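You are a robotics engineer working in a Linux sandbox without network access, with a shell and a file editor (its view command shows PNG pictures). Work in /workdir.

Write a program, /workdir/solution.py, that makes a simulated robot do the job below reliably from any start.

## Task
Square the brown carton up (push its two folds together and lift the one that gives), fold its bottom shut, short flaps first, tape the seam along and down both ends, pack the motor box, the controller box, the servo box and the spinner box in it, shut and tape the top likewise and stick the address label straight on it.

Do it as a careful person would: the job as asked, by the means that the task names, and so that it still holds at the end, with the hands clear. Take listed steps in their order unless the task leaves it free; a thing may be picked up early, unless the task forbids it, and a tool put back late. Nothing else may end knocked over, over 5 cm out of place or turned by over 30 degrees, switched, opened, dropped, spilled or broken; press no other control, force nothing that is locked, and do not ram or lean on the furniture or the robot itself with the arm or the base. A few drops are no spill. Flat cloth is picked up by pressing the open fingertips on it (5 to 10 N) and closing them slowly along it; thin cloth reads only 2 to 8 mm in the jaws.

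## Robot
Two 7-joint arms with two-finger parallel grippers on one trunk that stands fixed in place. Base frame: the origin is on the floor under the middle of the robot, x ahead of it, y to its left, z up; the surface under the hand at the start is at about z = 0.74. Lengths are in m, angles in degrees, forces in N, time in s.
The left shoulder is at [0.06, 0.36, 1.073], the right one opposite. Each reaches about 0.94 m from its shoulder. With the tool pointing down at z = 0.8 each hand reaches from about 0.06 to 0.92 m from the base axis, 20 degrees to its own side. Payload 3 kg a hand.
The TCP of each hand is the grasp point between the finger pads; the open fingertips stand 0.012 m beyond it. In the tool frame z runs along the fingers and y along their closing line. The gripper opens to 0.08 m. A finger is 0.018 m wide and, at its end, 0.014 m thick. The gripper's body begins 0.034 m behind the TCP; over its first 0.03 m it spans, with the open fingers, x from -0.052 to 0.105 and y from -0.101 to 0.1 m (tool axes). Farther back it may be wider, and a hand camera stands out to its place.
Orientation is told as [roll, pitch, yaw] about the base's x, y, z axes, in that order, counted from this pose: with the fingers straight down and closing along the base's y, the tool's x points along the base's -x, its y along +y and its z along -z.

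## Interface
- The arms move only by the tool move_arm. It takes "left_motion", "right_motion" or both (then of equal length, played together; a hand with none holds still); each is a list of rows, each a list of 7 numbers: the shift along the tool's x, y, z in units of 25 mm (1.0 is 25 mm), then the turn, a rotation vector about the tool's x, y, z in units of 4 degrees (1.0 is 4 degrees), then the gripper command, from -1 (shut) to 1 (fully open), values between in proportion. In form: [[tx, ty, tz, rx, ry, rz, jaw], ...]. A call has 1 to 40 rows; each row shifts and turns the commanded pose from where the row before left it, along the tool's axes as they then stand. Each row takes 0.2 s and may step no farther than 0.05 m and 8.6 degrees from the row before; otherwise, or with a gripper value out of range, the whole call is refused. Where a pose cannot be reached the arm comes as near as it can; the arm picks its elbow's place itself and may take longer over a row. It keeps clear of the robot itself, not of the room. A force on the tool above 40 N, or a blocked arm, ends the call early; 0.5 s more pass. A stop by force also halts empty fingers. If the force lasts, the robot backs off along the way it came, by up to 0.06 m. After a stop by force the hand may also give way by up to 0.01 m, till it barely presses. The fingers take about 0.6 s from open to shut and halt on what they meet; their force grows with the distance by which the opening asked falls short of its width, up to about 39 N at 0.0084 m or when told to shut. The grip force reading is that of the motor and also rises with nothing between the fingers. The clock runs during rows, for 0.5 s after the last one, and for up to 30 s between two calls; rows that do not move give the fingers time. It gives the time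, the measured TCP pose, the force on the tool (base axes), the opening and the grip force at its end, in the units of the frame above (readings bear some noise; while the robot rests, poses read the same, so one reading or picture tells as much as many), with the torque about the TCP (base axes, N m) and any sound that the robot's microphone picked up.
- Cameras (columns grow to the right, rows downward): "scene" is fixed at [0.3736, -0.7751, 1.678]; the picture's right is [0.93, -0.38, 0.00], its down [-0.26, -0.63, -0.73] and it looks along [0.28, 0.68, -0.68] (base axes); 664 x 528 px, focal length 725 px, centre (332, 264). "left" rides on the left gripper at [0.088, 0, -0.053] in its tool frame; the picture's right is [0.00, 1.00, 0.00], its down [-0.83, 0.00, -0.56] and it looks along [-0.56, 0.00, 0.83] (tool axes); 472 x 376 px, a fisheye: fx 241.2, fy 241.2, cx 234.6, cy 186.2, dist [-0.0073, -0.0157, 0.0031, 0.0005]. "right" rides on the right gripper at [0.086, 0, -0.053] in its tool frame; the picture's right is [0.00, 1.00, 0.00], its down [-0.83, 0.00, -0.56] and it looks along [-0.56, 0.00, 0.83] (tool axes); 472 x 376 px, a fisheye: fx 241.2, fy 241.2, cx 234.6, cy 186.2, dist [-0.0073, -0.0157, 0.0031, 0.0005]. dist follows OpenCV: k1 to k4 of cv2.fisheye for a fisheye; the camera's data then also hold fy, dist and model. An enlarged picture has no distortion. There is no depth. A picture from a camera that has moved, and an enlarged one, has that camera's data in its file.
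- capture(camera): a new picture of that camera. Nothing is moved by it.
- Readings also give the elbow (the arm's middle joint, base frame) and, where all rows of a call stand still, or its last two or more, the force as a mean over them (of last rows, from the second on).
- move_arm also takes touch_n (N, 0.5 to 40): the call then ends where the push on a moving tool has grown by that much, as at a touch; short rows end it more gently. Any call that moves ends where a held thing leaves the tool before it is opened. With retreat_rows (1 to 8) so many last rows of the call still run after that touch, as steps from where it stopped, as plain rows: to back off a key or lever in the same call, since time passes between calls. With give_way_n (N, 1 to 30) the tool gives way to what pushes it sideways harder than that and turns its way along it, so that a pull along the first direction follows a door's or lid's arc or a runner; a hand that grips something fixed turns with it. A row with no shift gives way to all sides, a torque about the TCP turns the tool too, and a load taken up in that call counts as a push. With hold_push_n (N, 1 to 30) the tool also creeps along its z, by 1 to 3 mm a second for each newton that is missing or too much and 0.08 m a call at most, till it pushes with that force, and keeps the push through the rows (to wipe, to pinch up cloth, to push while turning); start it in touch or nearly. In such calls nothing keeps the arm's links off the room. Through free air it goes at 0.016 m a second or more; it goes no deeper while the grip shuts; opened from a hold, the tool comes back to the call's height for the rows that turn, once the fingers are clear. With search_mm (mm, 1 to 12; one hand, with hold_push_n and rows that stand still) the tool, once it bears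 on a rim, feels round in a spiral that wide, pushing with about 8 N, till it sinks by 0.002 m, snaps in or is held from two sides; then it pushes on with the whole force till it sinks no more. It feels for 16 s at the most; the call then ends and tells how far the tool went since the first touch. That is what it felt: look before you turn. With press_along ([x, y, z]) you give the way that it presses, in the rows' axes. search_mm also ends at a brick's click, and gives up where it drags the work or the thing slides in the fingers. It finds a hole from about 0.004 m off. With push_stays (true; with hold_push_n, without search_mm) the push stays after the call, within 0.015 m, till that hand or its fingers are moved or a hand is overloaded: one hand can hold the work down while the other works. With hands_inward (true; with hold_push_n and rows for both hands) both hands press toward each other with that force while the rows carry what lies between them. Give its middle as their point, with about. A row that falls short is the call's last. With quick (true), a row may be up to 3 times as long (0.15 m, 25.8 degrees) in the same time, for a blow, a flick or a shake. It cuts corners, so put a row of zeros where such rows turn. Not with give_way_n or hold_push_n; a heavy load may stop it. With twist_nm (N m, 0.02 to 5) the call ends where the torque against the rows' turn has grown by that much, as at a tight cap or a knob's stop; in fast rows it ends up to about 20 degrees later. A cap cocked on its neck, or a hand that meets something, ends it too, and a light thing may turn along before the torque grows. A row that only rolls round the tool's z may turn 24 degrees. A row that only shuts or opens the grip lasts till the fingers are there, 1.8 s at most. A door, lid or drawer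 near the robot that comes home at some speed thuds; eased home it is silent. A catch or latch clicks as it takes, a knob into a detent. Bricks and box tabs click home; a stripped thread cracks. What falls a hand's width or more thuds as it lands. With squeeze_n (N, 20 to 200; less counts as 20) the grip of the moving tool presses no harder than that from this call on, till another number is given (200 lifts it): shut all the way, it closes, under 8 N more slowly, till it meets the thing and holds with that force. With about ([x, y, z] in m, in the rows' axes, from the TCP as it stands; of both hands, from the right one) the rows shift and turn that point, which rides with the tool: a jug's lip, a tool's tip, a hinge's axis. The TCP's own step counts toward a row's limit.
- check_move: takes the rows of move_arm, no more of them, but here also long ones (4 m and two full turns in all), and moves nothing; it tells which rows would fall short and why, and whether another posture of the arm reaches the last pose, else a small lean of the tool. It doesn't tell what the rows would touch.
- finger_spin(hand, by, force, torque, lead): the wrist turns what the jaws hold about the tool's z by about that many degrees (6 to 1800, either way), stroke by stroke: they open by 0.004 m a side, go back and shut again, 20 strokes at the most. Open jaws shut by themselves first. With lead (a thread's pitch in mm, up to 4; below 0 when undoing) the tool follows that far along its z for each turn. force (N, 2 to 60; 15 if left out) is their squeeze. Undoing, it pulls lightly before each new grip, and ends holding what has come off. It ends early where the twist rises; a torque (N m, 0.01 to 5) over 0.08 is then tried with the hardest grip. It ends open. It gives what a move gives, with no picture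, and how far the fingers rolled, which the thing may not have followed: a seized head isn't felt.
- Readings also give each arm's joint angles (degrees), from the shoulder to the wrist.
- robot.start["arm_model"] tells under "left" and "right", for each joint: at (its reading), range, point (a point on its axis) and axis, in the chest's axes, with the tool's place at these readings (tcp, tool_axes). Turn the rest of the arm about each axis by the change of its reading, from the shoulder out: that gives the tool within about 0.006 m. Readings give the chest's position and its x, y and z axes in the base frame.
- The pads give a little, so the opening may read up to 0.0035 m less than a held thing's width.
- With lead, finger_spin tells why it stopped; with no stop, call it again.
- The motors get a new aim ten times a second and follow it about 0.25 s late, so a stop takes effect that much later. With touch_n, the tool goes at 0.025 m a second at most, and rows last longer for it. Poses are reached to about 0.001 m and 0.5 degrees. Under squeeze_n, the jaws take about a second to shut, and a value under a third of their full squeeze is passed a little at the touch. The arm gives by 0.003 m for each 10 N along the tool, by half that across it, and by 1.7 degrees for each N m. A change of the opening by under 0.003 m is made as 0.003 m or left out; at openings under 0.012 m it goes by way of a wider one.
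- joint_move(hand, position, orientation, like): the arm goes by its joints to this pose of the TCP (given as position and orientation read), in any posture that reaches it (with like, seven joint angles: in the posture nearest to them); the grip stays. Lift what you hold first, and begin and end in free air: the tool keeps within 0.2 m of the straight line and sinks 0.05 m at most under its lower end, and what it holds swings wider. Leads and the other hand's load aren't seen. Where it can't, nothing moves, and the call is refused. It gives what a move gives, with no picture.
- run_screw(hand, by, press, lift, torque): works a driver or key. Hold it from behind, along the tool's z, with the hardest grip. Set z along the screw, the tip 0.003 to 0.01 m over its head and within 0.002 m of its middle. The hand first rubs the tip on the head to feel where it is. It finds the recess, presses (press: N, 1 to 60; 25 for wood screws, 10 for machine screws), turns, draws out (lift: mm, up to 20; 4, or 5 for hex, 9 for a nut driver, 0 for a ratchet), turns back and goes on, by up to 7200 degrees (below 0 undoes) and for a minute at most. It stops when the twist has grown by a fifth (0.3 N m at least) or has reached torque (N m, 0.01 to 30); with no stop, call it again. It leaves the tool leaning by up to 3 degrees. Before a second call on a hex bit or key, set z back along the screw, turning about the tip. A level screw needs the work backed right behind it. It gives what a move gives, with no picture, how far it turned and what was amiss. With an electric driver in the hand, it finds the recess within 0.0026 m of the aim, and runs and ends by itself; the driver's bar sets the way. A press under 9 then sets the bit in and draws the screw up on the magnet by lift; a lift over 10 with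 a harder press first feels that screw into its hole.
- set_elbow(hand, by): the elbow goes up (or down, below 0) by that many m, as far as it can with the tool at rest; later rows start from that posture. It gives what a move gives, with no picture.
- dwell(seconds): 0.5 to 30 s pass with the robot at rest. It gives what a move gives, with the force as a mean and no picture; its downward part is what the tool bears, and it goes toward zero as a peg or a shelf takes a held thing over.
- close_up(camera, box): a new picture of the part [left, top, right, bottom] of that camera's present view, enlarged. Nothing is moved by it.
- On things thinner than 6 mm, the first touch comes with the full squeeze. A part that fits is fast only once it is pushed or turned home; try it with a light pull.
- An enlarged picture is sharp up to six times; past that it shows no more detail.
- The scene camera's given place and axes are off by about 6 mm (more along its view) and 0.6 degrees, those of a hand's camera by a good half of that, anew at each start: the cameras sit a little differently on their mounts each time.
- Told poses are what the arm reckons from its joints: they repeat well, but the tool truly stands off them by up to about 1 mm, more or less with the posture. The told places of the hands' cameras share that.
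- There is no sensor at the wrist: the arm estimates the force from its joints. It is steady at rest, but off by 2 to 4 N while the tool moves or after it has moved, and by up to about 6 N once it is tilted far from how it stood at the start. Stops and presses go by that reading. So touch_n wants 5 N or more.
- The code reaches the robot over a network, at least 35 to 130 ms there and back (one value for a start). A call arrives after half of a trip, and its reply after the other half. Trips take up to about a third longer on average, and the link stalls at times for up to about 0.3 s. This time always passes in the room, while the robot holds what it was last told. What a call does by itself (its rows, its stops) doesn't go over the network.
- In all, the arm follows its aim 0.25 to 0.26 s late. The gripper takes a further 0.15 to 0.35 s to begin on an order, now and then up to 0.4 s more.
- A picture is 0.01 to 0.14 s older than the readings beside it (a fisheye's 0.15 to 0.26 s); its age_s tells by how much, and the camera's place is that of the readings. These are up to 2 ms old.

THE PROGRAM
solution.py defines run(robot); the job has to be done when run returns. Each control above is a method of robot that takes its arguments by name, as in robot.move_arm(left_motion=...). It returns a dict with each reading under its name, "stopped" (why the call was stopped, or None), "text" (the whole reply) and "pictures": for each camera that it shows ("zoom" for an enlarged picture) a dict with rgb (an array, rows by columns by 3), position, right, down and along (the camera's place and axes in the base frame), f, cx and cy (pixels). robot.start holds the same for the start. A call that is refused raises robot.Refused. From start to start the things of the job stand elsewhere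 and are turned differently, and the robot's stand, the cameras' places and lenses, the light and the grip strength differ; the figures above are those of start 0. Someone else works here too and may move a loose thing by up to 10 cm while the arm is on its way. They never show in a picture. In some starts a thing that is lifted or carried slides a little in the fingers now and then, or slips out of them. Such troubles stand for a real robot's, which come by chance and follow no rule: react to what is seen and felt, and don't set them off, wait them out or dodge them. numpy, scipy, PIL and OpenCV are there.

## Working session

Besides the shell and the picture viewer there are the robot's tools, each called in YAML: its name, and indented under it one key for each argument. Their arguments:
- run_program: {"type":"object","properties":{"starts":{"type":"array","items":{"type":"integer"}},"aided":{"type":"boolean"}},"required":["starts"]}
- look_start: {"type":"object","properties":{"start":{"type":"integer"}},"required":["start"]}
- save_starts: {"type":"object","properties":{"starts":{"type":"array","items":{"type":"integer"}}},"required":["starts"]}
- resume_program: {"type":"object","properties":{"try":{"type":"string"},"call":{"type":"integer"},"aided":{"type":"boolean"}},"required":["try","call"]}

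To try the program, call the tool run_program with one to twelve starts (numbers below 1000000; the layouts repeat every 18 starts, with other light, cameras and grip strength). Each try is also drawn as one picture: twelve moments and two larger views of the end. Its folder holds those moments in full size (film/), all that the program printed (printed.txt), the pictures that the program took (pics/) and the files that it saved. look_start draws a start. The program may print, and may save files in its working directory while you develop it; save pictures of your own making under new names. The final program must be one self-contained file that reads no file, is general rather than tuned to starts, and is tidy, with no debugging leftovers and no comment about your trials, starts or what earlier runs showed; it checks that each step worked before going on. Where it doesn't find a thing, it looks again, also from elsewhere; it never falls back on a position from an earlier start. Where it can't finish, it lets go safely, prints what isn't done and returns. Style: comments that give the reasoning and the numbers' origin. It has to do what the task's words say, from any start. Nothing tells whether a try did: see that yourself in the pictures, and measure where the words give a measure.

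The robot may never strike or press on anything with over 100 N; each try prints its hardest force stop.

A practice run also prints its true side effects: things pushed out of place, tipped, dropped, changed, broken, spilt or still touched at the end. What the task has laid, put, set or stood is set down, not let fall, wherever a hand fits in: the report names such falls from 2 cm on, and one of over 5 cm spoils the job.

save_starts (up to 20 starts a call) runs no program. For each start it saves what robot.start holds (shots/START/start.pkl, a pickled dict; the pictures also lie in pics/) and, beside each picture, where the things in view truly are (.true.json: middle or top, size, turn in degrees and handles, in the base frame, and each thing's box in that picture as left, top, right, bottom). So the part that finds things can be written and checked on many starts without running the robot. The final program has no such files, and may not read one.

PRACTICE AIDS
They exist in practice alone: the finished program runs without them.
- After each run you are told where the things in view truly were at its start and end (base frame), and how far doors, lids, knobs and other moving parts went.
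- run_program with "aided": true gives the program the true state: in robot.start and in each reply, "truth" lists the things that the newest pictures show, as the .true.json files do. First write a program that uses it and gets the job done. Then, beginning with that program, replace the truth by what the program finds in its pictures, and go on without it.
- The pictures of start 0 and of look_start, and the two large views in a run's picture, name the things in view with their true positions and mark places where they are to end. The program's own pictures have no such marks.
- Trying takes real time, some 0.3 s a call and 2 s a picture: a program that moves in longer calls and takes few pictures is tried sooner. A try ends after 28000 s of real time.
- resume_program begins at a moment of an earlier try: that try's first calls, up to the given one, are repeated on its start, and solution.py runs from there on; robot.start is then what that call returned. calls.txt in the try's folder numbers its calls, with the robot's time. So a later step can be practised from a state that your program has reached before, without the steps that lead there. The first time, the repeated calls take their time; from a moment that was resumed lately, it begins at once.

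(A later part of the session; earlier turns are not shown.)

```bash
cd /workdir && wc -l src/*.py && cat go.sh build.sh sm.sh lg.sh && ls runs | tail -12
```

```text
   135 src/1_geometry.py
   381 src/2_arms.py
   237 src/3_sight.py
   485 src/4_eyes.py
   235 src/5_strokes.py
   777 src/6_job.py
    90 src/dev.py
  2340 total
#!/bin/bash
# go.sh STOP [run-prefix step] : dev build that runs up to step STOP, optionally from the saved state before a step of a run
cd /workdir
if [ -n "$2" ]; then d=$(ls -d runs/${2}* | tail -1); f=$d/state_$(printf %02d $3).b64; R="'$(cat $f)'"
python3 -c "
import pickle,zlib,base64; print('resume', '$(basename $d)', 'call', pickle.loads(zlib.decompress(base64.b64decode(open('$f').read())))['n'])"; else R=None; fi
(echo "STOP=$1; RESUME=$R; TRIES=${TRIES:-6}"; cat devrun.py) > /tmp/extra.py; ./build.sh /tmp/extra.py
#!/bin/bash
# build.sh [extra.py] : dev build (src parts + dev hooks + extra); build.sh final : the plain file
cd /workdir
if [ "$1" = final ]; then cat src/[0-9]*.py > solution.py; else cat src/[0-9]*.py src/dev.py $1 > solution.py; fi
python3 -m py_compile solution.py
#!/bin/bash
# sm.sh NNN : one-screen summary of all starts of a run
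for d in $(ls -d runs/${1}* | sort -t t -k3 -n); do echo "## $d: $(grep '^== ' $d/log.txt | tail -1 | cut -c1-40) $(tail -1 $d/log.txt | cut -c1-60)"
awk '/^== /{s=$2} /Trouble|FAILED|MOVED|JUMP|REFUSED|leant|thud|askew/{print "  s" s ": " $0}' $d/log.txt | grep -v '^  s\(7\|9\|1[0-9]\): .*JUMP \(motor\|contr\|servo\|spinner\)([56][0-9][0-9],-\?[0-9]\?[0-9],' | sed 's/; the commanded pose[^|]*//; s/ q[-0-9,]* / /; s/stopped in row//' | cut -c1-${W:-150} | awk '!seen[$0]++' | head -${N:-6}; done
#!/bin/bash
# lg.sh [run-prefix] [-v]: log of a run (newest by default); without -v only notable lines
cd /workdir; d=$(ls -d runs/${1}* | tail -1); echo "== $d"
if [ "$2" = -v ]; then cut -c1-230 $d/log.txt; else grep -v '^  \[' $d/log.txt | cut -c1-230; fi; tail -8 $d/printed.txt | cut -c1-200
064_start3
064_start4
064_start8
065_start3
066_start0
066_start1
066_start10
066_start2
066_start5
066_start6
066_start7
066_start8
```

```bash
cd /workdir && cat src/6_job.py
```

```text
# ======================================================================================
# The job
# ======================================================================================

# Where the flat carton can be squared and stood up, and where it can then be taped: there the
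# right arm reaches past the far end, and still has room at the near end. The first is the best.
SQUARING_SITES = [vec(*site) for site in product(
    (0.44, 0.42, 0.46, 0.48, 0.5), (-0.15, -0.13, -0.17, -0.11, -0.19, -0.09, -0.21, -0.07, -0.05, -0.03),
    (-90, -84, -96))]
TAPING_SITES = [vec(*site) for site in product(
    (0.59, 0.58, 0.6), (-0.02, -0.03, -0.01, -0.04, 0.0, -0.05, -0.06), (-11, -14, -8))]
ATTEMPTS = 6
ROOM = 0.012   # kept between a working hand and other things
# Nothing is slid over the table's near edge toward the robot's base.
NEAR_EDGE = upright_block(-0.33, 0, 0, (1, 2, 0.2))


# A thing in a hand: its name, its width between the jaws, and where it is to be put back: its
# place there and the hand's pose.
Held = namedtuple('Held', 'name width place grip')


def footprint(half_x, half_y, heights):
    """Points (as spheres of radius 0) that fill a rectangle, at each of the heights."""
    xs, ys = (np.linspace(-half, half, int(2 * half / 0.03) + 2) for half in (half_x, half_y))
    return vec(*product(xs, ys, heights, [0]))


def spheres_at(place, spheres):
    return carried(spheres, Pose(vec(*place[:2], 0), turn(Z, place[2])))


def circling(way):
    """The poses after the first of a way over the table, with small circles added where it turns.

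    Two fingertips can turn a thing only while it slides, by about 25 degrees per circle of 8 mm."""
    poses = [pose for a, b in zip(way, way[1:]) for pose in between(a, b, steps_between(a, b, 0.04, 2.5))]
    turned = np.cumsum([np.linalg.norm(turn_between(a.R, b.R)) for a, b in zip(way[:1] + poses, poses)])
    if turned[-1] < 2:
        return poses
    # One circle per 18 degrees leaves a margin; the first and last half circles are spirals.
    phases = turned / turned[-1] * 360 * np.ceil(turned[-1] / 18)
    circled = []
    for a, b, first, last in zip(way[:1] + poses, poses, [0, *phases], phases):
        count = int((last - first) / 60) + 1
        for pose, phase in zip(between(a, b, count), np.linspace(first, last, count + 1)[1:]):
            radius = 0.008 * min(1, phase / 180, (phases[-1] - phase) / 180)
            circled.append(shifted(pose, radius * vec(cos(phase), sin(phase), 0)))
    return circled


def both(stroke, *arguments):
    return {hand: stroke(hand, *arguments) for hand in SIDE}


def opened_on(site):
    """The carton as it lies after being squared at a site: it springs back by a few degrees."""
    return Carton(vec(*placed(middle_of_opened(5), site)[:2], site[2]), None, 5, (0, 0), (0, 0))


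def middle_of_opened(shear):
    """Where the lying carton's middle is, about the middle that it had when flat."""
    return (HINGE - OUTER_LONG + OUTER_WIDE * sin(shear) - 0.002) * X


def roll_strokes(roll, carton):
    """Both hands' strokes for a roll, part by part. A lying carton is held by its short walls."""
    place = carton.place + vec(0, 0, 90 if carton.rim is None else 0)
    parts = zip(*[roll_stroke(hand, roll) for hand in SIDE])
    return [{hand: at(place, poses) for hand, poses in zip(SIDE, part)} for part in parts]


def joined(parts):
    return {hand: [pose for part in parts for pose in part[hand]] for hand in SIDE}


class Job:
    """The steps of the job. Each begins by looking, so that it can be tried again."""

    def __init__(self, robot):
        self.arms = Arms(robot)
        self.eyes = Eyes(self.arms)
        self.carton = None                 # the opened carton as last measured
        self.meant = None                  # and as the present step is to leave it
        self.reserved = np.empty((0, 4))   # spheres that the work at the chosen sites sweeps
        self.held = {}                     # hand -> what it holds
        self.gun_home = None               # where the gun belongs, as long as it is not there
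        self.label_side = None             # which way round the hand holds the label, if it does
        self.label = None                  # the label's place on the carton, once it is there
        self.retrying = False

    # ---- looking round ----

    def survey(self):
        arms, eyes = self.arms, self.eyes
        pictures = eyes.sweep()
        eyes.find_wall(pictures[2])
        eyes.find_leaflet(pictures[1:])
        for name in ('flat', 'gun', 'label', *BOXES):
            match, place = eyes.spot(name, pictures)
            if match > 0.5:
                eyes.enter(name, place)
        eyes.forget('unseen high')
        for hand, names in (('right', ['gun']), ('left', ['label', *BOXES])):
            arms.park(OTHER[hand])
            eyes.calibrate(hand, eyes.locate('flat', hand))
            for name in names:
                eyes.locate(name, hand)
        eyes.forget('unseen')

    # ---- making room ----

    def choose_site(self, sites, needs, workable):
        """Take the roomiest of the sites that the arms can work at, and clear it of boxes.

        needs holds the spheres that the work sweeps, about the origin."""
        arms = self.arms

        def boxes_in_way(spheres):
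            return [name for name in BOXES if name in arms.room
                    and clearance([arms.room[name]], spheres[:, :3], spheres[:, 3]) < ROOM]

        def worth(site):
            spheres = spheres_at(site, needs)
            return (min(arms.gap(spheres, ('table', 'carton', *BOXES)), 2 * ROOM)
                    - ROOM / 2 * len(boxes_in_way(spheres))
                    - 0.03 * np.linalg.norm((site - sites[0]) * vec(2, 1, 0.004)))
        for site in sorted(sites, key=worth, reverse=True)[:20]:
            spheres = spheres_at(site, needs)
            if arms.gap(spheres, ('table', 'carton', *BOXES)) > 0 and workable(site) > 0.25:
                self.reserved = spheres
                for name in boxes_in_way(spheres):
                    self.move_aside(name)
                return site
        raise Trouble('there is no room to work on the carton')

    def plan_slide(self, spheres, start, goals, name):
        """The shortest of some random ways over the table to any goal: a list of places, or None."""
        blocks = self.arms.blocks(('table', name)) + [NEAR_EDGE]
        random, ways = self.arms.random, []
        for attempt in range(600):
            goal = goals[random.integers(len(goals))].copy()
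            goal[2] = start[2] + wrap(goal[2] - start[2])
            stops = start + (goal - start) * np.sort(random.uniform(0, 1, (2, 3)), 0)
            stops[:, :2] += random.normal(0, min(attempt * 0.002, 0.07), (2, 2))
            corners = [start, *(stops if attempt else []), goal]
            way = np.vstack([np.linspace(a, b, int(np.abs((b - a) / (0.015, 0.015, 4)).max()) + 2)[1:]
                             for a, b in zip(corners, corners[1:])])
            centres = np.array([placed(spheres[:, :3], place) for place in [start, *way]])
            gaps = clearance(blocks, centres, spheres[:, 3])
            travel = np.r_[0, np.linalg.norm(np.diff(centres, axis=0), axis=-1).mean(1).cumsum()]
            # Near a tight start or goal it is enough to draw away steadily.
            needed = np.minimum(gaps[0] + 0.1 * travel, max(gaps[-1], 0) + 0.1 * (travel[-1] - travel))
            if (gaps > needed.clip(max=ROOM) - 0.002).all():
                ways.append((travel[-1], way))
            if len(ways) == 12 or (ways and len(goals) == 1 and attempt == 0):
                break
        return min(ways, key=lambda found: found[0])[1] if ways else None

    def reach_for_slide(self, name, outline, start, goals, grips):
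        """Bring the handiest of the grips (hand, pose on the thing) over it, ready to slide it."""
        arms, options = self.arms, []
        for hand, grip in grips:
            stroke = at(start, [backed(grip, 0.09), grip])
            if arms.gap(arms.swept(hand, between(*stroke, 4)), ('table', name)) < ROOM / 2:
                continue
            way = self.plan_slide(np.vstack([outline, arms.swept(hand, [grip])]), start, goals, name)
            if way is not None:
                stroke += [at(place, [grip])[0] for place in way]
                options.append((arms.choose(hand, stroke, [name], alone=True)[0], hand, stroke, way[-1]))
                if options[-1][0] > 0.6 - 0.04 * len(options):
                    break
        if not options:
            raise Trouble(f'there is no free way to slide the {name}')
        _, hand, stroke, goal = max(options, key=lambda option: option[0])
        if arms.choose(hand, stroke, [name])[0] < 0.5:
            arms.park(OTHER[hand])
        arms.begin(hand, stroke, [name])
        return hand, stroke, goal

    def drag(self, hand, stroke, force):
        """Press the fingertips on a thing and take it along."""
        arms = self.arms
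        arms.go(hand, backed(stroke[1], 0.02))
        arms.go(hand, raised(stroke[1], 0.003), step=0.006)
        arms.press(hand, -Z, force, 0.02)
        depth = arms.aim[hand].p[2] - stroke[1].p[2]
        arms.go(hand, *[raised(pose, depth) for pose in circling(stroke[1:])])
        arms.go(hand, backed(stroke[-1], 0.09))

    def picks(self, name, place):
        """The ways to pick a box up as its slot requires: (gap to other things, stroke) for each."""
        slot, (width, length, height) = SLOTS[name], self.eyes.sizes[name]
        grip = box_pose(slot, TABLE, height, min((length if slot.lengthwise else width) + 0.02, OPEN))
        strokes = [at(place + vec(0, 0, 90 * quarter), [raised(grip, 0.08), grip, raised(grip, 0.15)])
                   for quarter in range(4) if width == length or quarter % 2 == slot.lengthwise]
        return [(self.arms.gap(self.arms.swept('left', between(*stroke[1:], 5) + stroke[1:2]),
                               ('table', name)), stroke) for stroke in strokes]

    def move_aside(self, name):
        """Slide a box to a spot on the left hand's side that is free and where it can be picked up."""
        arms, eyes = self.arms, self.eyes
        start = eyes.locate(name, 'left')
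        width, length, height = eyes.sizes[name]
        outline = footprint(width / 2, length / 2, [TABLE + height / 2])

        def worth(spot):
            spheres = spheres_at(spot, outline)
            to_work = sphere_gap(spheres[:, :3], spheres[:, 3], self.reserved[:, :3], self.reserved[:, 3])
            room = min(arms.gap(spheres, ('table', name)) - 0.015, to_work,
                       max(gap for gap, _ in self.picks(name, spot)) + 0.02)
            return min(room, 0.035) - 0.05 * np.linalg.norm(spot - start)
        spots = [vec(x, y, start[2]) for x, y in product(np.arange(0.37, 0.78, 0.025),
                                                         np.arange(0.12, 0.46, 0.025))]
        spots = sorted(spots, key=worth, reverse=True)[:6]
        # Spread along the box the fingers also keep it from turning; shut, they fit in any way round.
        grips = [fingertips((TABLE + height) * Z, turn(Z, yaw) @ DOWN, length - 0.028) for yaw in (0, 180)]
        grips += [fingertips((TABLE + height + HALF_FINGER * sin(lean)) * Z,
                             turn(Z, yaw - start[2]) @ turn(Y, -lean) @ DOWN, 0.014)
                  for lean in (0, 20, 35) for yaw in (-90, 90, 0, -45, 45, -135, 135)]
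        hand, stroke, goal = self.reach_for_slide(name, outline, start, spots,
                                                  [('left', grip) for grip in grips])
        if not eyes.unmoved(hand, cuboid(arms.room[name]), BOXES[name].colour, 0.005):
            raise Trouble(f'the {name} has been moved')
        self.drag(hand, stroke, 6)
        eyes.enter(name, goal)
        eyes.locate(name, hand)

    # ---- squaring the carton up ----

    def bring_flat(self):
        """Slide the flat carton to where both hands can work on it. Returns its place there."""
        arms, eyes = self.arms, self.eyes
        place = eyes.locate('flat', 'right')
        outline = footprint(*FLAT_HALF, [TABLE + 0.006])
        rolling = joined(roll_strokes(STAND_UP, opened_on(vec(0, 0, 0))))
        needs = np.vstack([outline, arms.swept('left', [stop_pose(4, -0.01), stop_pose(32, -0.01)]),
                           arms.swept('right', [fold_pose(2, -0.015), fold_pose(20, 0)]),
                           *[arms.swept(hand, rolling[hand][::3]) for hand in SIDE]])
        site = self.choose_site(SQUARING_SITES, needs, lambda site: arms.choose_both(
            joined(roll_strokes(STAND_UP, opened_on(site))), ('carton', *BOXES))[0])
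        grips = [(hand, fingertips((TABLE + 0.0115) * Z, turn(Z, yaw) @ DOWN, OPEN))
                 for hand in ('right', 'left') for yaw in (90, -90)]
        for _ in range(6):
            if np.linalg.norm(place[:2] - site[:2]) < 0.01 and abs(wrap(place[2] - site[2])) < 3:
                return place
            hand, stroke, goal = self.reach_for_slide('carton', outline, place, [site], grips)
            if eyes.unmoved(hand, placed(FLAT, place), 'card', 0.008):
                self.drag(hand, stroke, 9)
                eyes.enter('flat', goal)
            place = eyes.locate('flat', hand)
        raise Trouble('the flat carton does not follow the hand')

    def square_up(self):
        # An attempt that was cut short may have opened it after all.
        if not (self.meant and self.lies_open()):
            self.raise_fold(self.bring_flat(), FLAT_ANGLE)
            if not self.lies_open():
                raise Trouble('the carton has not stayed open')

    def lies_open(self):
        try:
            return self.look_at_carton()
        except Trouble:
            self.meant = None
            return False

    def raise_fold(self, place, start):
        """Push the two folds together and lift the one that gives, from the angle start on."""
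        arms = self.arms

        def hands(angle, push):
            # As the wall rises, the stop has to lean out of its way.
            return {'left': at(place, [stop_pose(np.clip(angle - 40, 4, 32), push)]),
                    'right': at(place, [fold_pose(angle, push)])}
        near = hands(start, -0.012)
        over, close = ({hand: [raised(near[hand][0], height)] for hand in SIDE} for height in (0.11, 0.02))
        angles = [start] + [angle for angle in (5, 8, 15, 20, 30, 45, 60, 70, 83) if angle > start]
        arms.begin_both(joined([over, near, *[hands(angle, 0) for angle in angles]]), ['carton'])
        if start == FLAT_ANGLE and not self.eyes.unmoved('right', placed(FLAT, place), 'card', 0.004):
            raise Trouble('the flat carton has been moved')
        self.meant = opened_on(place)
        arms.move(close)
        arms.move(near, step=0.01)
        # Flat, the folds give at about 25 N; the robot stops at 40 N. Each mm of push adds some 2 N.
        push = 0.01
        for _ in range(4 if start == FLAT_ANGLE else 0):
< truncated lines 288-458 >
...   raise Trouble(f'the {held.name} has slipped out of the fingers')

    def released(self, hand):
        del self.held[hand]
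        self.arms.load[hand] = np.empty((0, 4))

    def lower(self, hand, pose):
        """Lower what a hand holds to a pose or till it bears on something. Returns the height left."""
        # At 10 mm a second, the 0.25 s that a stop takes add no more than about 10 N.
        self.arms.go(hand, raised(pose, -0.002)._replace(jaw=0), step=0.002, touch_n=6)
        self.check_hold(hand)
        return self.arms.aim[hand].p[2] - pose.p[2]

    def put_back(self, hand):
        arms, held = self.arms, self.held[hand]
        over, near = (raised(held.grip, height)._replace(jaw=0) for height in (0.15, 0.025))
        arms.begin(hand, [over, near, held.grip])
        self.eyes.glance(hand)
        arms.go(hand, near, step=0.025)
        self.lower(hand, held.grip)
        arms.jaws(hand, held.grip.jaw)
        self.released(hand)
        self.eyes.enter(held.name, held.place)
        if held.name == 'gun':
            self.gun_home = None
        arms.nudge(hand, 0.12 * Z)

    # ---- tape ----

    def lay_gun_down(self, place):
        arms = self.arms
        tipping = at(place, lay_down_stroke())
        arms.begin('right', [raised(tipping[0], 0.08), *tipping, backed(tipping[-1], 0.08)], ['gun'])
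        arms.go('right', tipping[0], step=0.015)
        arms.jaws('right', 0, squeeze_n=20)
        arms.go('right', *[pose._replace(jaw=0) for pose in tipping[1:]], swing=5)
        arms.jaws('right', OPEN)
        arms.go('right', backed(tipping[-1], 0.08), step=0.01)
        self.eyes.gun_stands = False
        self.eyes.enter('gun', vec(*placed(vec(0.121, 0.085, 0), place)[:2], place[2]))

    def take_gun(self):
        arms, eyes = self.arms, self.eyes
        place = eyes.locate('gun', 'right')
        if eyes.gun_stands:
            self.lay_gun_down(place)
            place = eyes.locate('gun', 'right')
            if eyes.gun_stands:
                raise Trouble('the gun does not lie on its side')
        grip = Pose(GUN_GRIP, DOWN, 0.06)
        stroke = at(place, [raised(grip, 0.1), grip, raised(grip, 0.22)])
        self.grip('right', 'gun', stroke, placed(GUN_RED[:6], place), 'red', 2 * GUN_PARTS['handle'].half[1], 200)
        if self.gun_home is None:
            self.gun_home = place
        self.held['right'] = self.held['right']._replace(place=self.gun_home, grip=at(self.gun_home, [grip])[0])
        arms.load['right'] = GUN_SPHERES
        self.lift('right', stroke[2])

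    def tape(self):
        if not self.retrying or self.eyes.untaped(self.carton):
            self.lay_strip()
            if bare := self.eyes.untaped(self.look_at_carton()):
                raise Trouble('there is no tape on ' + ' and '.join(bare))
        self.carton = self.carton._replace(long=(90, 90))

    def tidy_gun(self):
        """If the gun slipped on its way back and lies well off its place, put it there."""
        if self.gun_home is not None:
            off = self.eyes.locate('gun', 'right') - self.gun_home
            if self.eyes.gun_stands or np.linalg.norm(off[:2]) > 0.03 or abs(wrap(off[2])) > 15:
                self.take_gun()
                self.put_back('right')

    def lay_strip(self):
        """One strip: up the far wall, along the seam toward the robot, down the near wall."""
        arms, eyes = self.arms, self.eyes
        self.take_gun()
        carton = self.carton
        ahead = turn(Z, carton.place[2]) @ X
        first = gun_stroke(carton, GUN_READY + GUN_FAR_END + GUN_FAR_EDGE + GUN_TOP[:2])
        second = gun_stroke(carton, GUN_TOP[1:] + GUN_NEAR_EDGE + GUN_CUT + GUN_AWAY)
        holding = ([hold_both_flaps(carton, 0.12)] + [hold_both_flaps(carton, 0)] * (len(first) - 1)
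                   + [hold_left_flap(carton, 0)] * len(second))
        arms.begin_both({'left': holding, 'right': first + second}, ['carton'])
        eyes.glance('right')
        arms.go('left', hold_both_flaps(carton, 0.06))
        arms.go('left', hold_both_flaps(carton, 0.021), hold_both_flaps(carton, 0.01), step=0.006)
        arms.wait(0.5)
        arms.go('left', hold_both_flaps(carton, -0.005), step=0.005)
        self.meant = carton._replace(long=(90, 90))
        eyes.enter_carton(self.meant)

        def lead(way, **options):
            arms.go('right', *gun_stroke(carton, way), **options)
        lead(GUN_READY, step=0.02)
        lead(GUN_FAR_END[:1], step=0.006)
        lead(GUN_FAR_END, step=0.006)
        lead(GUN_FAR_EDGE, step=0.005)
        lead(GUN_TOP[:1], step=0.008)
        lead(GUN_TOP[:2], step=0.008)
        # The tape now holds the flaps, and the left hand gets out of the gun's way.
        arms.go('left', hold_both_flaps(carton, 0.04), hold_left_flap(carton, 0.05), hold_left_flap(carton, 0.015))
        arms.go('left', hold_left_flap(carton, 0), step=0.005)
        arms.press('left', -Z, 20, 0.02)
        lead(GUN_TOP[2:], step=0.015)
        lead(GUN_NEAR_EDGE, step=0.02)
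        # This wall is stiff against the level gun: over 10 N would shove the carton, so the
        # robot holds the push at 7 N while the roller goes down.
        along = [float(v) for v in arms.aim['right'].R.T @ ahead]
        arms.go('right', *[arms.aim['right']] * 6, hold_push_n=7, press_along=along)
        arms.nudge('right', -0.03 * Z, step=0.004, hold_push_n=7, press_along=along)
        # The cut is made from where the roller has found the wall; 1 mm of that is the gun's give.
        pressed = arms.aim['right']
        found = (pressed.p + pressed.R @ ROLLER_IN_HAND.p - vec(*carton.place[:2], 0)) @ ahead
        arms.nudge('right', -0.008 * ahead)
        arms.settle('right')
        for x, up, angle in GUN_CUT:
            lead([(x + found - 0.001 - NEAR_WALL, up, angle)], step=0.01, swing=3)
            if 'snap' in arms.reading['text']:
                break
        lead(GUN_AWAY[:1], step=0.005)
        lead(GUN_AWAY[1:], step=0.012)
        arms.go('left', hold_left_flap(carton, 0.1), step=0.02)
        arms.park('left')
        self.put_back('right')

    # ---- packing ----

    def take_box(self, name):
        arms, eyes = self.arms, self.eyes
        for _ in range(3):
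            place = eyes.locate(name, 'left')
            merit, stroke = max(((min(arms.choose('left', stroke, [name])[0], gap / ROOM), stroke)
                                 for gap, stroke in self.picks(name, place)), key=lambda option: option[0])
            if merit > 0.2:
                break
            self.move_aside(name)
        else:
            raise Trouble(f'the fingers have no room round the {name}')
        body = cuboid(arms.room[name])
        self.grip('left', name, stroke, body, BOXES[name].colour, eyes.sizes[name][SLOTS[name].lengthwise], 25)
        points = (body[:, ::6].reshape(-1, 3) - stroke[1].p) @ stroke[1].R
        arms.load['left'] = np.column_stack([points, np.full(len(points), 0.005)])
        self.lift('left', stroke[2])

    def pack(self, name):
        arms, eyes, carton, slot = self.arms, self.eyes, self.carton, SLOTS[name]
        arms.park('right')
        self.take_box(name)
        foot = CARTON_FLOOR + (eyes.sizes[slot.below][2] if slot.below else 0)
        final = shifted(box_pose(slot, foot, eyes.sizes[name][2], 0), slot.y * Y)
        # It passes the rim 15 mm nearer the middle, where nothing is in its way yet.
        outward = np.sign(slot.y) * Y
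        stroke = at(carton.place, [shifted(final, (carton.rim + FLAP + 0.03 - foot) * Z - 0.015 * outward),
                                   shifted(final, (carton.rim - 0.01 - foot) * Z - 0.015 * outward),
                                   raised(final, carton.rim - 0.013 - foot), final])
        arms.begin('left', stroke, ['carton'])
        self.check_hold('left')
        eyes.glance('left')
        arms.go('left', stroke[1], step=0.015)
        arms.go('left', stroke[2], step=0.005)
        # If it catches on the other stack, it has to keep closer to its wall.
        for closer in (0, 0.003, 0.006, 0.009):
            if closer:
                arms.nudge('left', 0.004 * Z)
                arms.nudge('left', 0.003 * turn(Z, carton.place[2]) @ outward)
            if self.lower('left', at(carton.place, [shifted(final, closer * outward)])[0]) < 0.012:
                break
        else:
            raise Trouble(f'the {name} does not go down to its place')
        arms.jaws('left', min(self.held['left'].width + 0.016, OPEN))
        self.released('left')
        arms.go('left', stroke[0]._replace(jaw=None), step=0.02)
        eyes.glance('left')

    # ---- the label ----

    def peel_label(self):
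        arms, eyes = self.arms, self.eyes
        arms.park('right')
        place = eyes.locate('label', 'left')
        options = []
        for side in (1, -1):
            approach, peel = (at(place, part) for part in peel_stroke(side))
            gap = arms.gap(arms.swept('left', approach), ('label', 'feeder'))
            merit = min(arms.choose('left', approach + peel, ['label'])[0], gap / ROOM,
                        arms.choose('left', sum(stick_stroke(self.carton, side), []), ['carton'])[0])
            options.append((merit, side, approach, peel))
        _, side, approach, peel = max(options, key=lambda option: option[0])
        arms.begin('left', approach + peel, ['label'])
        eyes.glance('left')
        arms.go('left', *approach[1:3], step=0.02)
        eyes.glance('left')
        arms.go('left', approach[3], step=0.005)
        # From here on the label counts as in the hand: its glue keeps it there whatever happens.
        self.label_side = side
        arms.go('left', peel[0]._replace(jaw=0.012), step=0.003)
        arms.jaws('left', 0, squeeze_n=20)
        arms.go('left', peel[1], step=0.003)
        arms.go('left', *peel[2:], step=0.006)
        eyes.glance('left')

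    def stick_label(self):
        arms, eyes = self.arms, self.eyes
        if not self.label_side:
            if self.retrying and self.label_is_on():
                return
            self.peel_label()
        down, free = stick_stroke(self.carton, self.label_side)
        hanging = vec([0, 0, -0.02], [0, 0, -0.05]) + TIP * down[0].R[:, 2]
        arms.load['left'] = np.column_stack([hanging @ down[0].R, [0.035, 0.035]])
        eyes.forget('label')
        arms.begin('left', down + free, ['carton'])
        arms.go('left', down[1], step=0.02)
        eyes.glance('left')
        arms.go('left', *down[2:], step=0.005)
        arms.load['left'] = np.empty((0, 4))
        self.label_side = None
        arms.go('left', free[0])
        arms.wait(1)
        arms.go('left', free[1], step=0.004)
        arms.go('left', free[2], step=0.01)
        if not self.label_is_on():
            raise Trouble('the label is not on the carton')

    def label_is_on(self):
        self.label = self.eyes.label_on(self.carton, vec(0, LABEL_ASIDE, 0))
        return self.label is not None

    def press_label(self):
        """Press each third of the label home, and see that it lies straight."""
        arms, carton = self.arms, self.carton
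        if self.retrying and not self.label_is_on():
            raise Trouble('the label is not on the carton')
        spots = at(carton.place, at(self.label, [fingertips(vec(x, 0, top_of(carton)), DOWN, 0.02)
                                                 for x in (0.03, 0, -0.03)]))
        arms.begin('left', [raised(spots[0], 0.06)] + spots, ['carton'])
        for spot in spots:
            arms.go('left', raised(spot, 0.015))
            arms.go('left', raised(spot, 0.003), step=0.006)
            arms.press('left', -Z, 9, 0.015)
            arms.nudge('left', 0.02 * Z, step=0.01)
        arms.nudge('left', 0.06 * Z)
        if not self.label_is_on():
            raise Trouble('the label has come off')
        if abs(self.label[2]) > 5:
            print(f'The label lies askew by {abs(self.label[2]):.0f} degrees.')

    def hands_clear(self):
        for hand in SIDE:
            self.arms.park(hand)

    def steps(self):
        """The job in its order, as (what it is called, how it is done)."""
        return [('look round', self.survey),
                ('square the carton up', self.square_up),
                ('stand it up', self.stand_up),
                ("fold the bottom's short flaps", self.fold_short_flaps),
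                ('turn it to the gun', self.bring_to_taping_site),
                ("fold the bottom's long flaps", self.fold_long_flaps),
                ('tape the bottom', self.tape),
                ('turn it over', self.turn_over),
                ('spread the top flaps', self.spread_long_flaps),
                *[(f'pack the {name}', lambda name=name: self.pack(name)) for name in SLOTS],
                ('look at the packed carton', self.look_at_carton),
                ("fold the top's short flaps", self.fold_short_flaps),
                ("fold the top's long flaps", self.fold_long_flaps),
                ('tape the top', self.tape),
                ('put the gun in its place', self.tidy_gun),
                ('stick the label on', self.stick_label),
                ('press the label down', self.press_label),
                ('take the hands clear', self.hands_clear)]

    # ---- when a step goes wrong ----

    def back_off(self):
        """Lift both hands out of whatever they were at, and put back a box or the gun."""
        arms = self.arms
        for hand in SIDE:
            with suppress(Trouble):
                if hand in self.held:
                    self.check_hold(hand)
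            # 0.98 m is a hand's length above the carton's open flaps.
            if (rise := 0.98 - arms.aim[hand].p[2]) > 0:
                with suppress(Trouble):
                    arms.nudge(hand, rise * Z, step=0.012)
        for hand in list(self.held):
            self.put_back(hand)

    def attempt(self, step):
        """Do a step. After any trouble, back off, see how the carton stands and begin it anew."""
        for tried in range(ATTEMPTS):
            self.retrying = tried > 0
            try:
                if self.retrying:
                    self.back_off()
                    if self.carton:
                        self.look_at_carton()
                return step()
            except Trouble as trouble:
                print(f'Trouble: {trouble}.')
        raise Trouble(f'{ATTEMPTS} attempts have failed')

    def let_go(self):
        for action in (self.back_off, self.hands_clear):
            with suppress(Trouble):
                action()


def run(robot):
    job = Job(robot)
    steps = job.steps()
    for index, (what, step) in enumerate(steps):
        try:
            job.attempt(step)
        except Trouble as trouble:
            print(f'Cannot {what}: {trouble}. Not done:', '; '.join(name for name, _ in steps[index:]))
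            job.let_go()
            return
    print('The carton is packed, taped and labelled.')
```

```bash
cd /workdir && sed -n 286,462p src/6_job.py
```

```text
        push = 0.01
        for _ in range(4 if start == FLAT_ANGLE else 0):
            arms.move(hands(start, push), step=0.003)
            squeeze = (arms.force('right') - arms.force('left')) @ turn(Z, place[2]) @ X / 2
            if squeeze > 28.5:
                break
            push += min((30.5 - squeeze) / 2000, 0.005)
        # Once the walls part, little push is needed.
        arms.move(joined([hands(angle, np.interp(angle, (6, 24), (push, 0.007))) for angle in angles]),
                  step=0.01, swing=3)
        # The right hand now bears on the fold and holds the carton down while the stop leaves.
        stop = arms.aim['left']
        away = turn(Z, place[2]) @ -X
        arms.go('left', shifted(stop, 0.01 * away + 0.01 * Z), step=0.005)
        arms.go('left', *at(place, [raised(stop_pose(0, -0.07), 0.09), raised(stop_pose(0, -0.13), 0.2)]))
        # The creases spring back by some 50 degrees, so they are bent that far past square.
        ready = arms.aim['right']

        def swung(angle):
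            return shifted(ready, SHORT_WALL * ((cos(83) - cos(angle)) * away + (sin(angle) - sin(83)) * Z))
        arms.go('right', *map(swung, (90, 100, 110, 120, 130, 138)), step=0.01)
        arms.wait(1)
        arms.go('right', *[raised(swung(angle), 0.004) for angle in (130, 120, 110, 100, 90)],
                shifted(swung(90), -0.03 * away + 0.07 * Z), step=0.012)

    def look_at_carton(self):
        """Measure the carton, be it as the present step means to leave it or as it was before."""
        self.carton = self.eyes.locate_carton(*filter(None, (self.meant, self.carton)))
        self.meant = None
        return self.carton

    def roll_over(self, roll, result):
        """Take the carton between both hands, roll it in the air and set it down again."""
        arms = self.arms
        parts = come, grip, swing, *rest = roll_strokes(roll, self.carton)
        arms.begin_both(joined(parts), ['carton'])
        self.eyes.glance('right')
        self.meant = result
        arms.move(come, step=0.025)
        free = arms.force('left') - arms.force('right')
        try:
            arms.move(grip, step=0.003)
            outward = unit(arms.aim['left'].p - arms.aim['right'].p)
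            if (arms.force('left') - arms.force('right') - free) @ outward / 2 < 3.5:
                raise Trouble('the carton is not firm between the hands')
            arms.move(swing, step=0.02, swing=6)
        except Trouble:
            # Stopped halfway, the carton is taken back the way it came rather than let fall.
            done = np.argmin([np.linalg.norm(turn_between(arms.aim['left'].R, pose.R))
                              for pose in swing['left']])
            arms.move({hand: swing[hand][:done][::-1] + grip[hand] + come[hand][::-1] for hand in SIDE},
                      step=0.01, swing=6)
            raise
        for part, step in zip(rest, (0.01, 0.003, 0.02)):
            arms.move(part, step=step)
        self.look_at_carton()

    def stand_up(self):
        # Walls that lean much slip off the fingertips, so the carton is squared once more.
        if self.carton.rim is None and self.carton.shear > 12:
            place, shear = self.carton.place, self.carton.shear
            self.raise_fold(vec(*placed(-middle_of_opened(shear), place)[:2], place[2]), 90 - shear)
            self.look_at_carton()
        if self.carton.rim is None:
            self.roll_over(STAND_UP, self.carton._replace(rim=RIM_ON_FLAPS))
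        if self.carton.rim is None:
            raise Trouble('the carton still lies on its side')

    def turn_over(self):
        # Either way up it has the same outline; the tape tells them apart.
        def tape_is_up():
            return self.eyes.seam_shows(self.carton._replace(rim=RIM_ON_FLAPS))
        upright = {'rim': RIM_ON_BOTTOM, 'short': (0, 0), 'long': (0, 0)}
        if not self.retrying or tape_is_up():
            self.roll_over(TURN_OVER, self.carton._replace(shear=-self.carton.shear, **upright))
            if tape_is_up():
                raise Trouble('the carton has not turned over')
        self.carton = self.carton._replace(**upright)
        self.eyes.enter_carton(self.carton)

    def bring_to_taping_site(self):
        """Pinch a long flap and lead the standing carton round till its seam points ahead."""
        arms = self.arms
        upright = Carton(vec(0, 0, 0), RIM_ON_BOTTOM, 0, (0, 0), (SPREAD, SPREAD))
        outline = footprint(OUTER_LONG, OUTER_WIDE, [TABLE + 0.01, TABLE + 0.07])
        rolling = joined(roll_strokes(TURN_OVER, upright))
        taping = gun_stroke(upright, GUN_READY + GUN_FAR_END + GUN_FAR_EDGE + GUN_NEAR_EDGE + GUN_CUT)
        needs = np.vstack([outline, arms.swept('right', taping[::3]),
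                           *[carried(GUN_SPHERES, pose) for pose in taping[:4]],
                           footprint(OUTER_LONG, OUTER_WIDE + FLAP, [TABLE + 0.01]),
                           *[arms.swept(hand, rolling[hand][::3] + rolling[hand][-3:]
                                        + short_flap_stroke(hand, upright, SHORT_FLAP_IN)
                                        + spread_stroke(hand, upright, SPREAD_IN[-4:])
                                        + long_flap_stroke(hand, upright, FROM_BENEATH)) for hand in SIDE]])
        site = self.choose_site(TAPING_SITES, needs, lambda site: arms.choose(
            'right', at(site, taping), ('carton', *BOXES), alone=True)[0])
        for _ in range(4):
            carton = self.carton
            if np.linalg.norm(carton.place[:2] - site[:2]) < 0.008 and abs(wrap(carton.place[2] - site[2])) < 2.5:
                return
            reach = FLAP - 0.015
            grip = Pose(vec(0, OUTER_WIDE - reach * sin(carton.long[0]), carton.rim + reach), DOWN, 0.05)
            hand, stroke, goal = self.reach_for_slide('carton', outline, carton.place, [site], [('left', grip)])
            arms.go(hand, stroke[1], step=0.02)
            arms.jaws(hand, 0)
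            arms.go(hand, *[pose._replace(jaw=0) for pose in stroke[2:]])
            arms.jaws(hand, 0.05)
            arms.nudge(hand, 0.07 * Z)
            self.carton = carton._replace(place=goal)
            self.look_at_carton()
        raise Trouble('the carton does not follow the hand')

    # ---- flaps ----

    def work_flaps(self, stroke, way_in, way_out, hold, **result):
        """Both hands at once, so that their pushes cancel and the light carton stays put."""
        arms = self.arms
        arms.begin_both(both(stroke, self.carton, way_in + way_out), ['carton'])
        self.eyes.glance('right')
        self.meant = self.carton._replace(**result)
        arms.move(both(stroke, self.carton, way_in[1:2]), step=0.025)
        arms.move(both(stroke, self.carton, way_in[2:]), step=0.008)
        arms.wait(hold)
        arms.move(both(stroke, self.carton, way_out), step=0.015)
        return self.look_at_carton()

    def fold_short_flaps(self):
        carton = self.work_flaps(short_flap_stroke, SHORT_FLAP_IN, SHORT_FLAP_OUT, 3, shear=0, short=(98, 98))
        if min(carton.short) < 80:
            raise Trouble('the short flaps do not stay down')

    def fold_long_flaps(self):
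        approach = FROM_BENEATH if min(self.carton.long) < -15 else FROM_BESIDE
        carton = self.work_flaps(long_flap_stroke, approach + LONG_FLAP_IN, LONG_FLAP_OUT, 15, long=(38, 38))
        if min(carton.long) < 28:
            raise Trouble('the long flaps do not stay leaning in')

    def spread_long_flaps(self):
        carton = self.work_flaps(spread_stroke, SPREAD_IN, SPREAD_OUT, 1, long=(SPREAD, SPREAD))
        if max(carton.long) > -55:
            raise Trouble('the long flaps do not stay spread')

    # ---- taking and putting back ----

    def grip(self, hand, name, stroke, faces, colour, width, squeeze):
        """Grip a thing by a stroke (over it, on it, lifted), after a last glance at it."""
        arms = self.arms
        arms.begin(hand, stroke, [name])
        if not self.eyes.unmoved(hand, faces, colour, 0.004):
            raise Trouble(f'the {name} has been moved')
        arms.go(hand, raised(stroke[1], 0.035))
        arms.go(hand, stroke[1], step=0.008)
        arms.jaws(hand, 0, squeeze_n=squeeze)
        if abs(arms.width(hand) - width) > 0.005:
            arms.jaws(hand, stroke[1].jaw)
            raise Trouble(f'the {name} is not between the fingers')
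        self.held[hand] = Held(name, width, self.eyes.places[name], stroke[1])
        self.eyes.forget(name)
        self.eyes.glance(hand)

    def lift(self, hand, pose):
        self.arms.go(hand, pose._replace(jaw=0), step=0.02)
        self.check_hold(hand)

    def check_hold(self, hand):
        held = self.held[hand]
        if self.arms.width(hand) < held.width / 2:
            self.released(hand)
            # Till it is found again, it is taken to lie under the hand.
            pose = self.arms.aim[hand]
            below = held.place + vec(*(pose.p - held.grip.p)[:2], 0)
            self.eyes.enter(held.name, below)
            raise Trouble(f'the {held.name} has slipped out of the fingers')

    def released(self, hand):
        del self.held[hand]
        self.arms.load[hand] = np.empty((0, 4))
```

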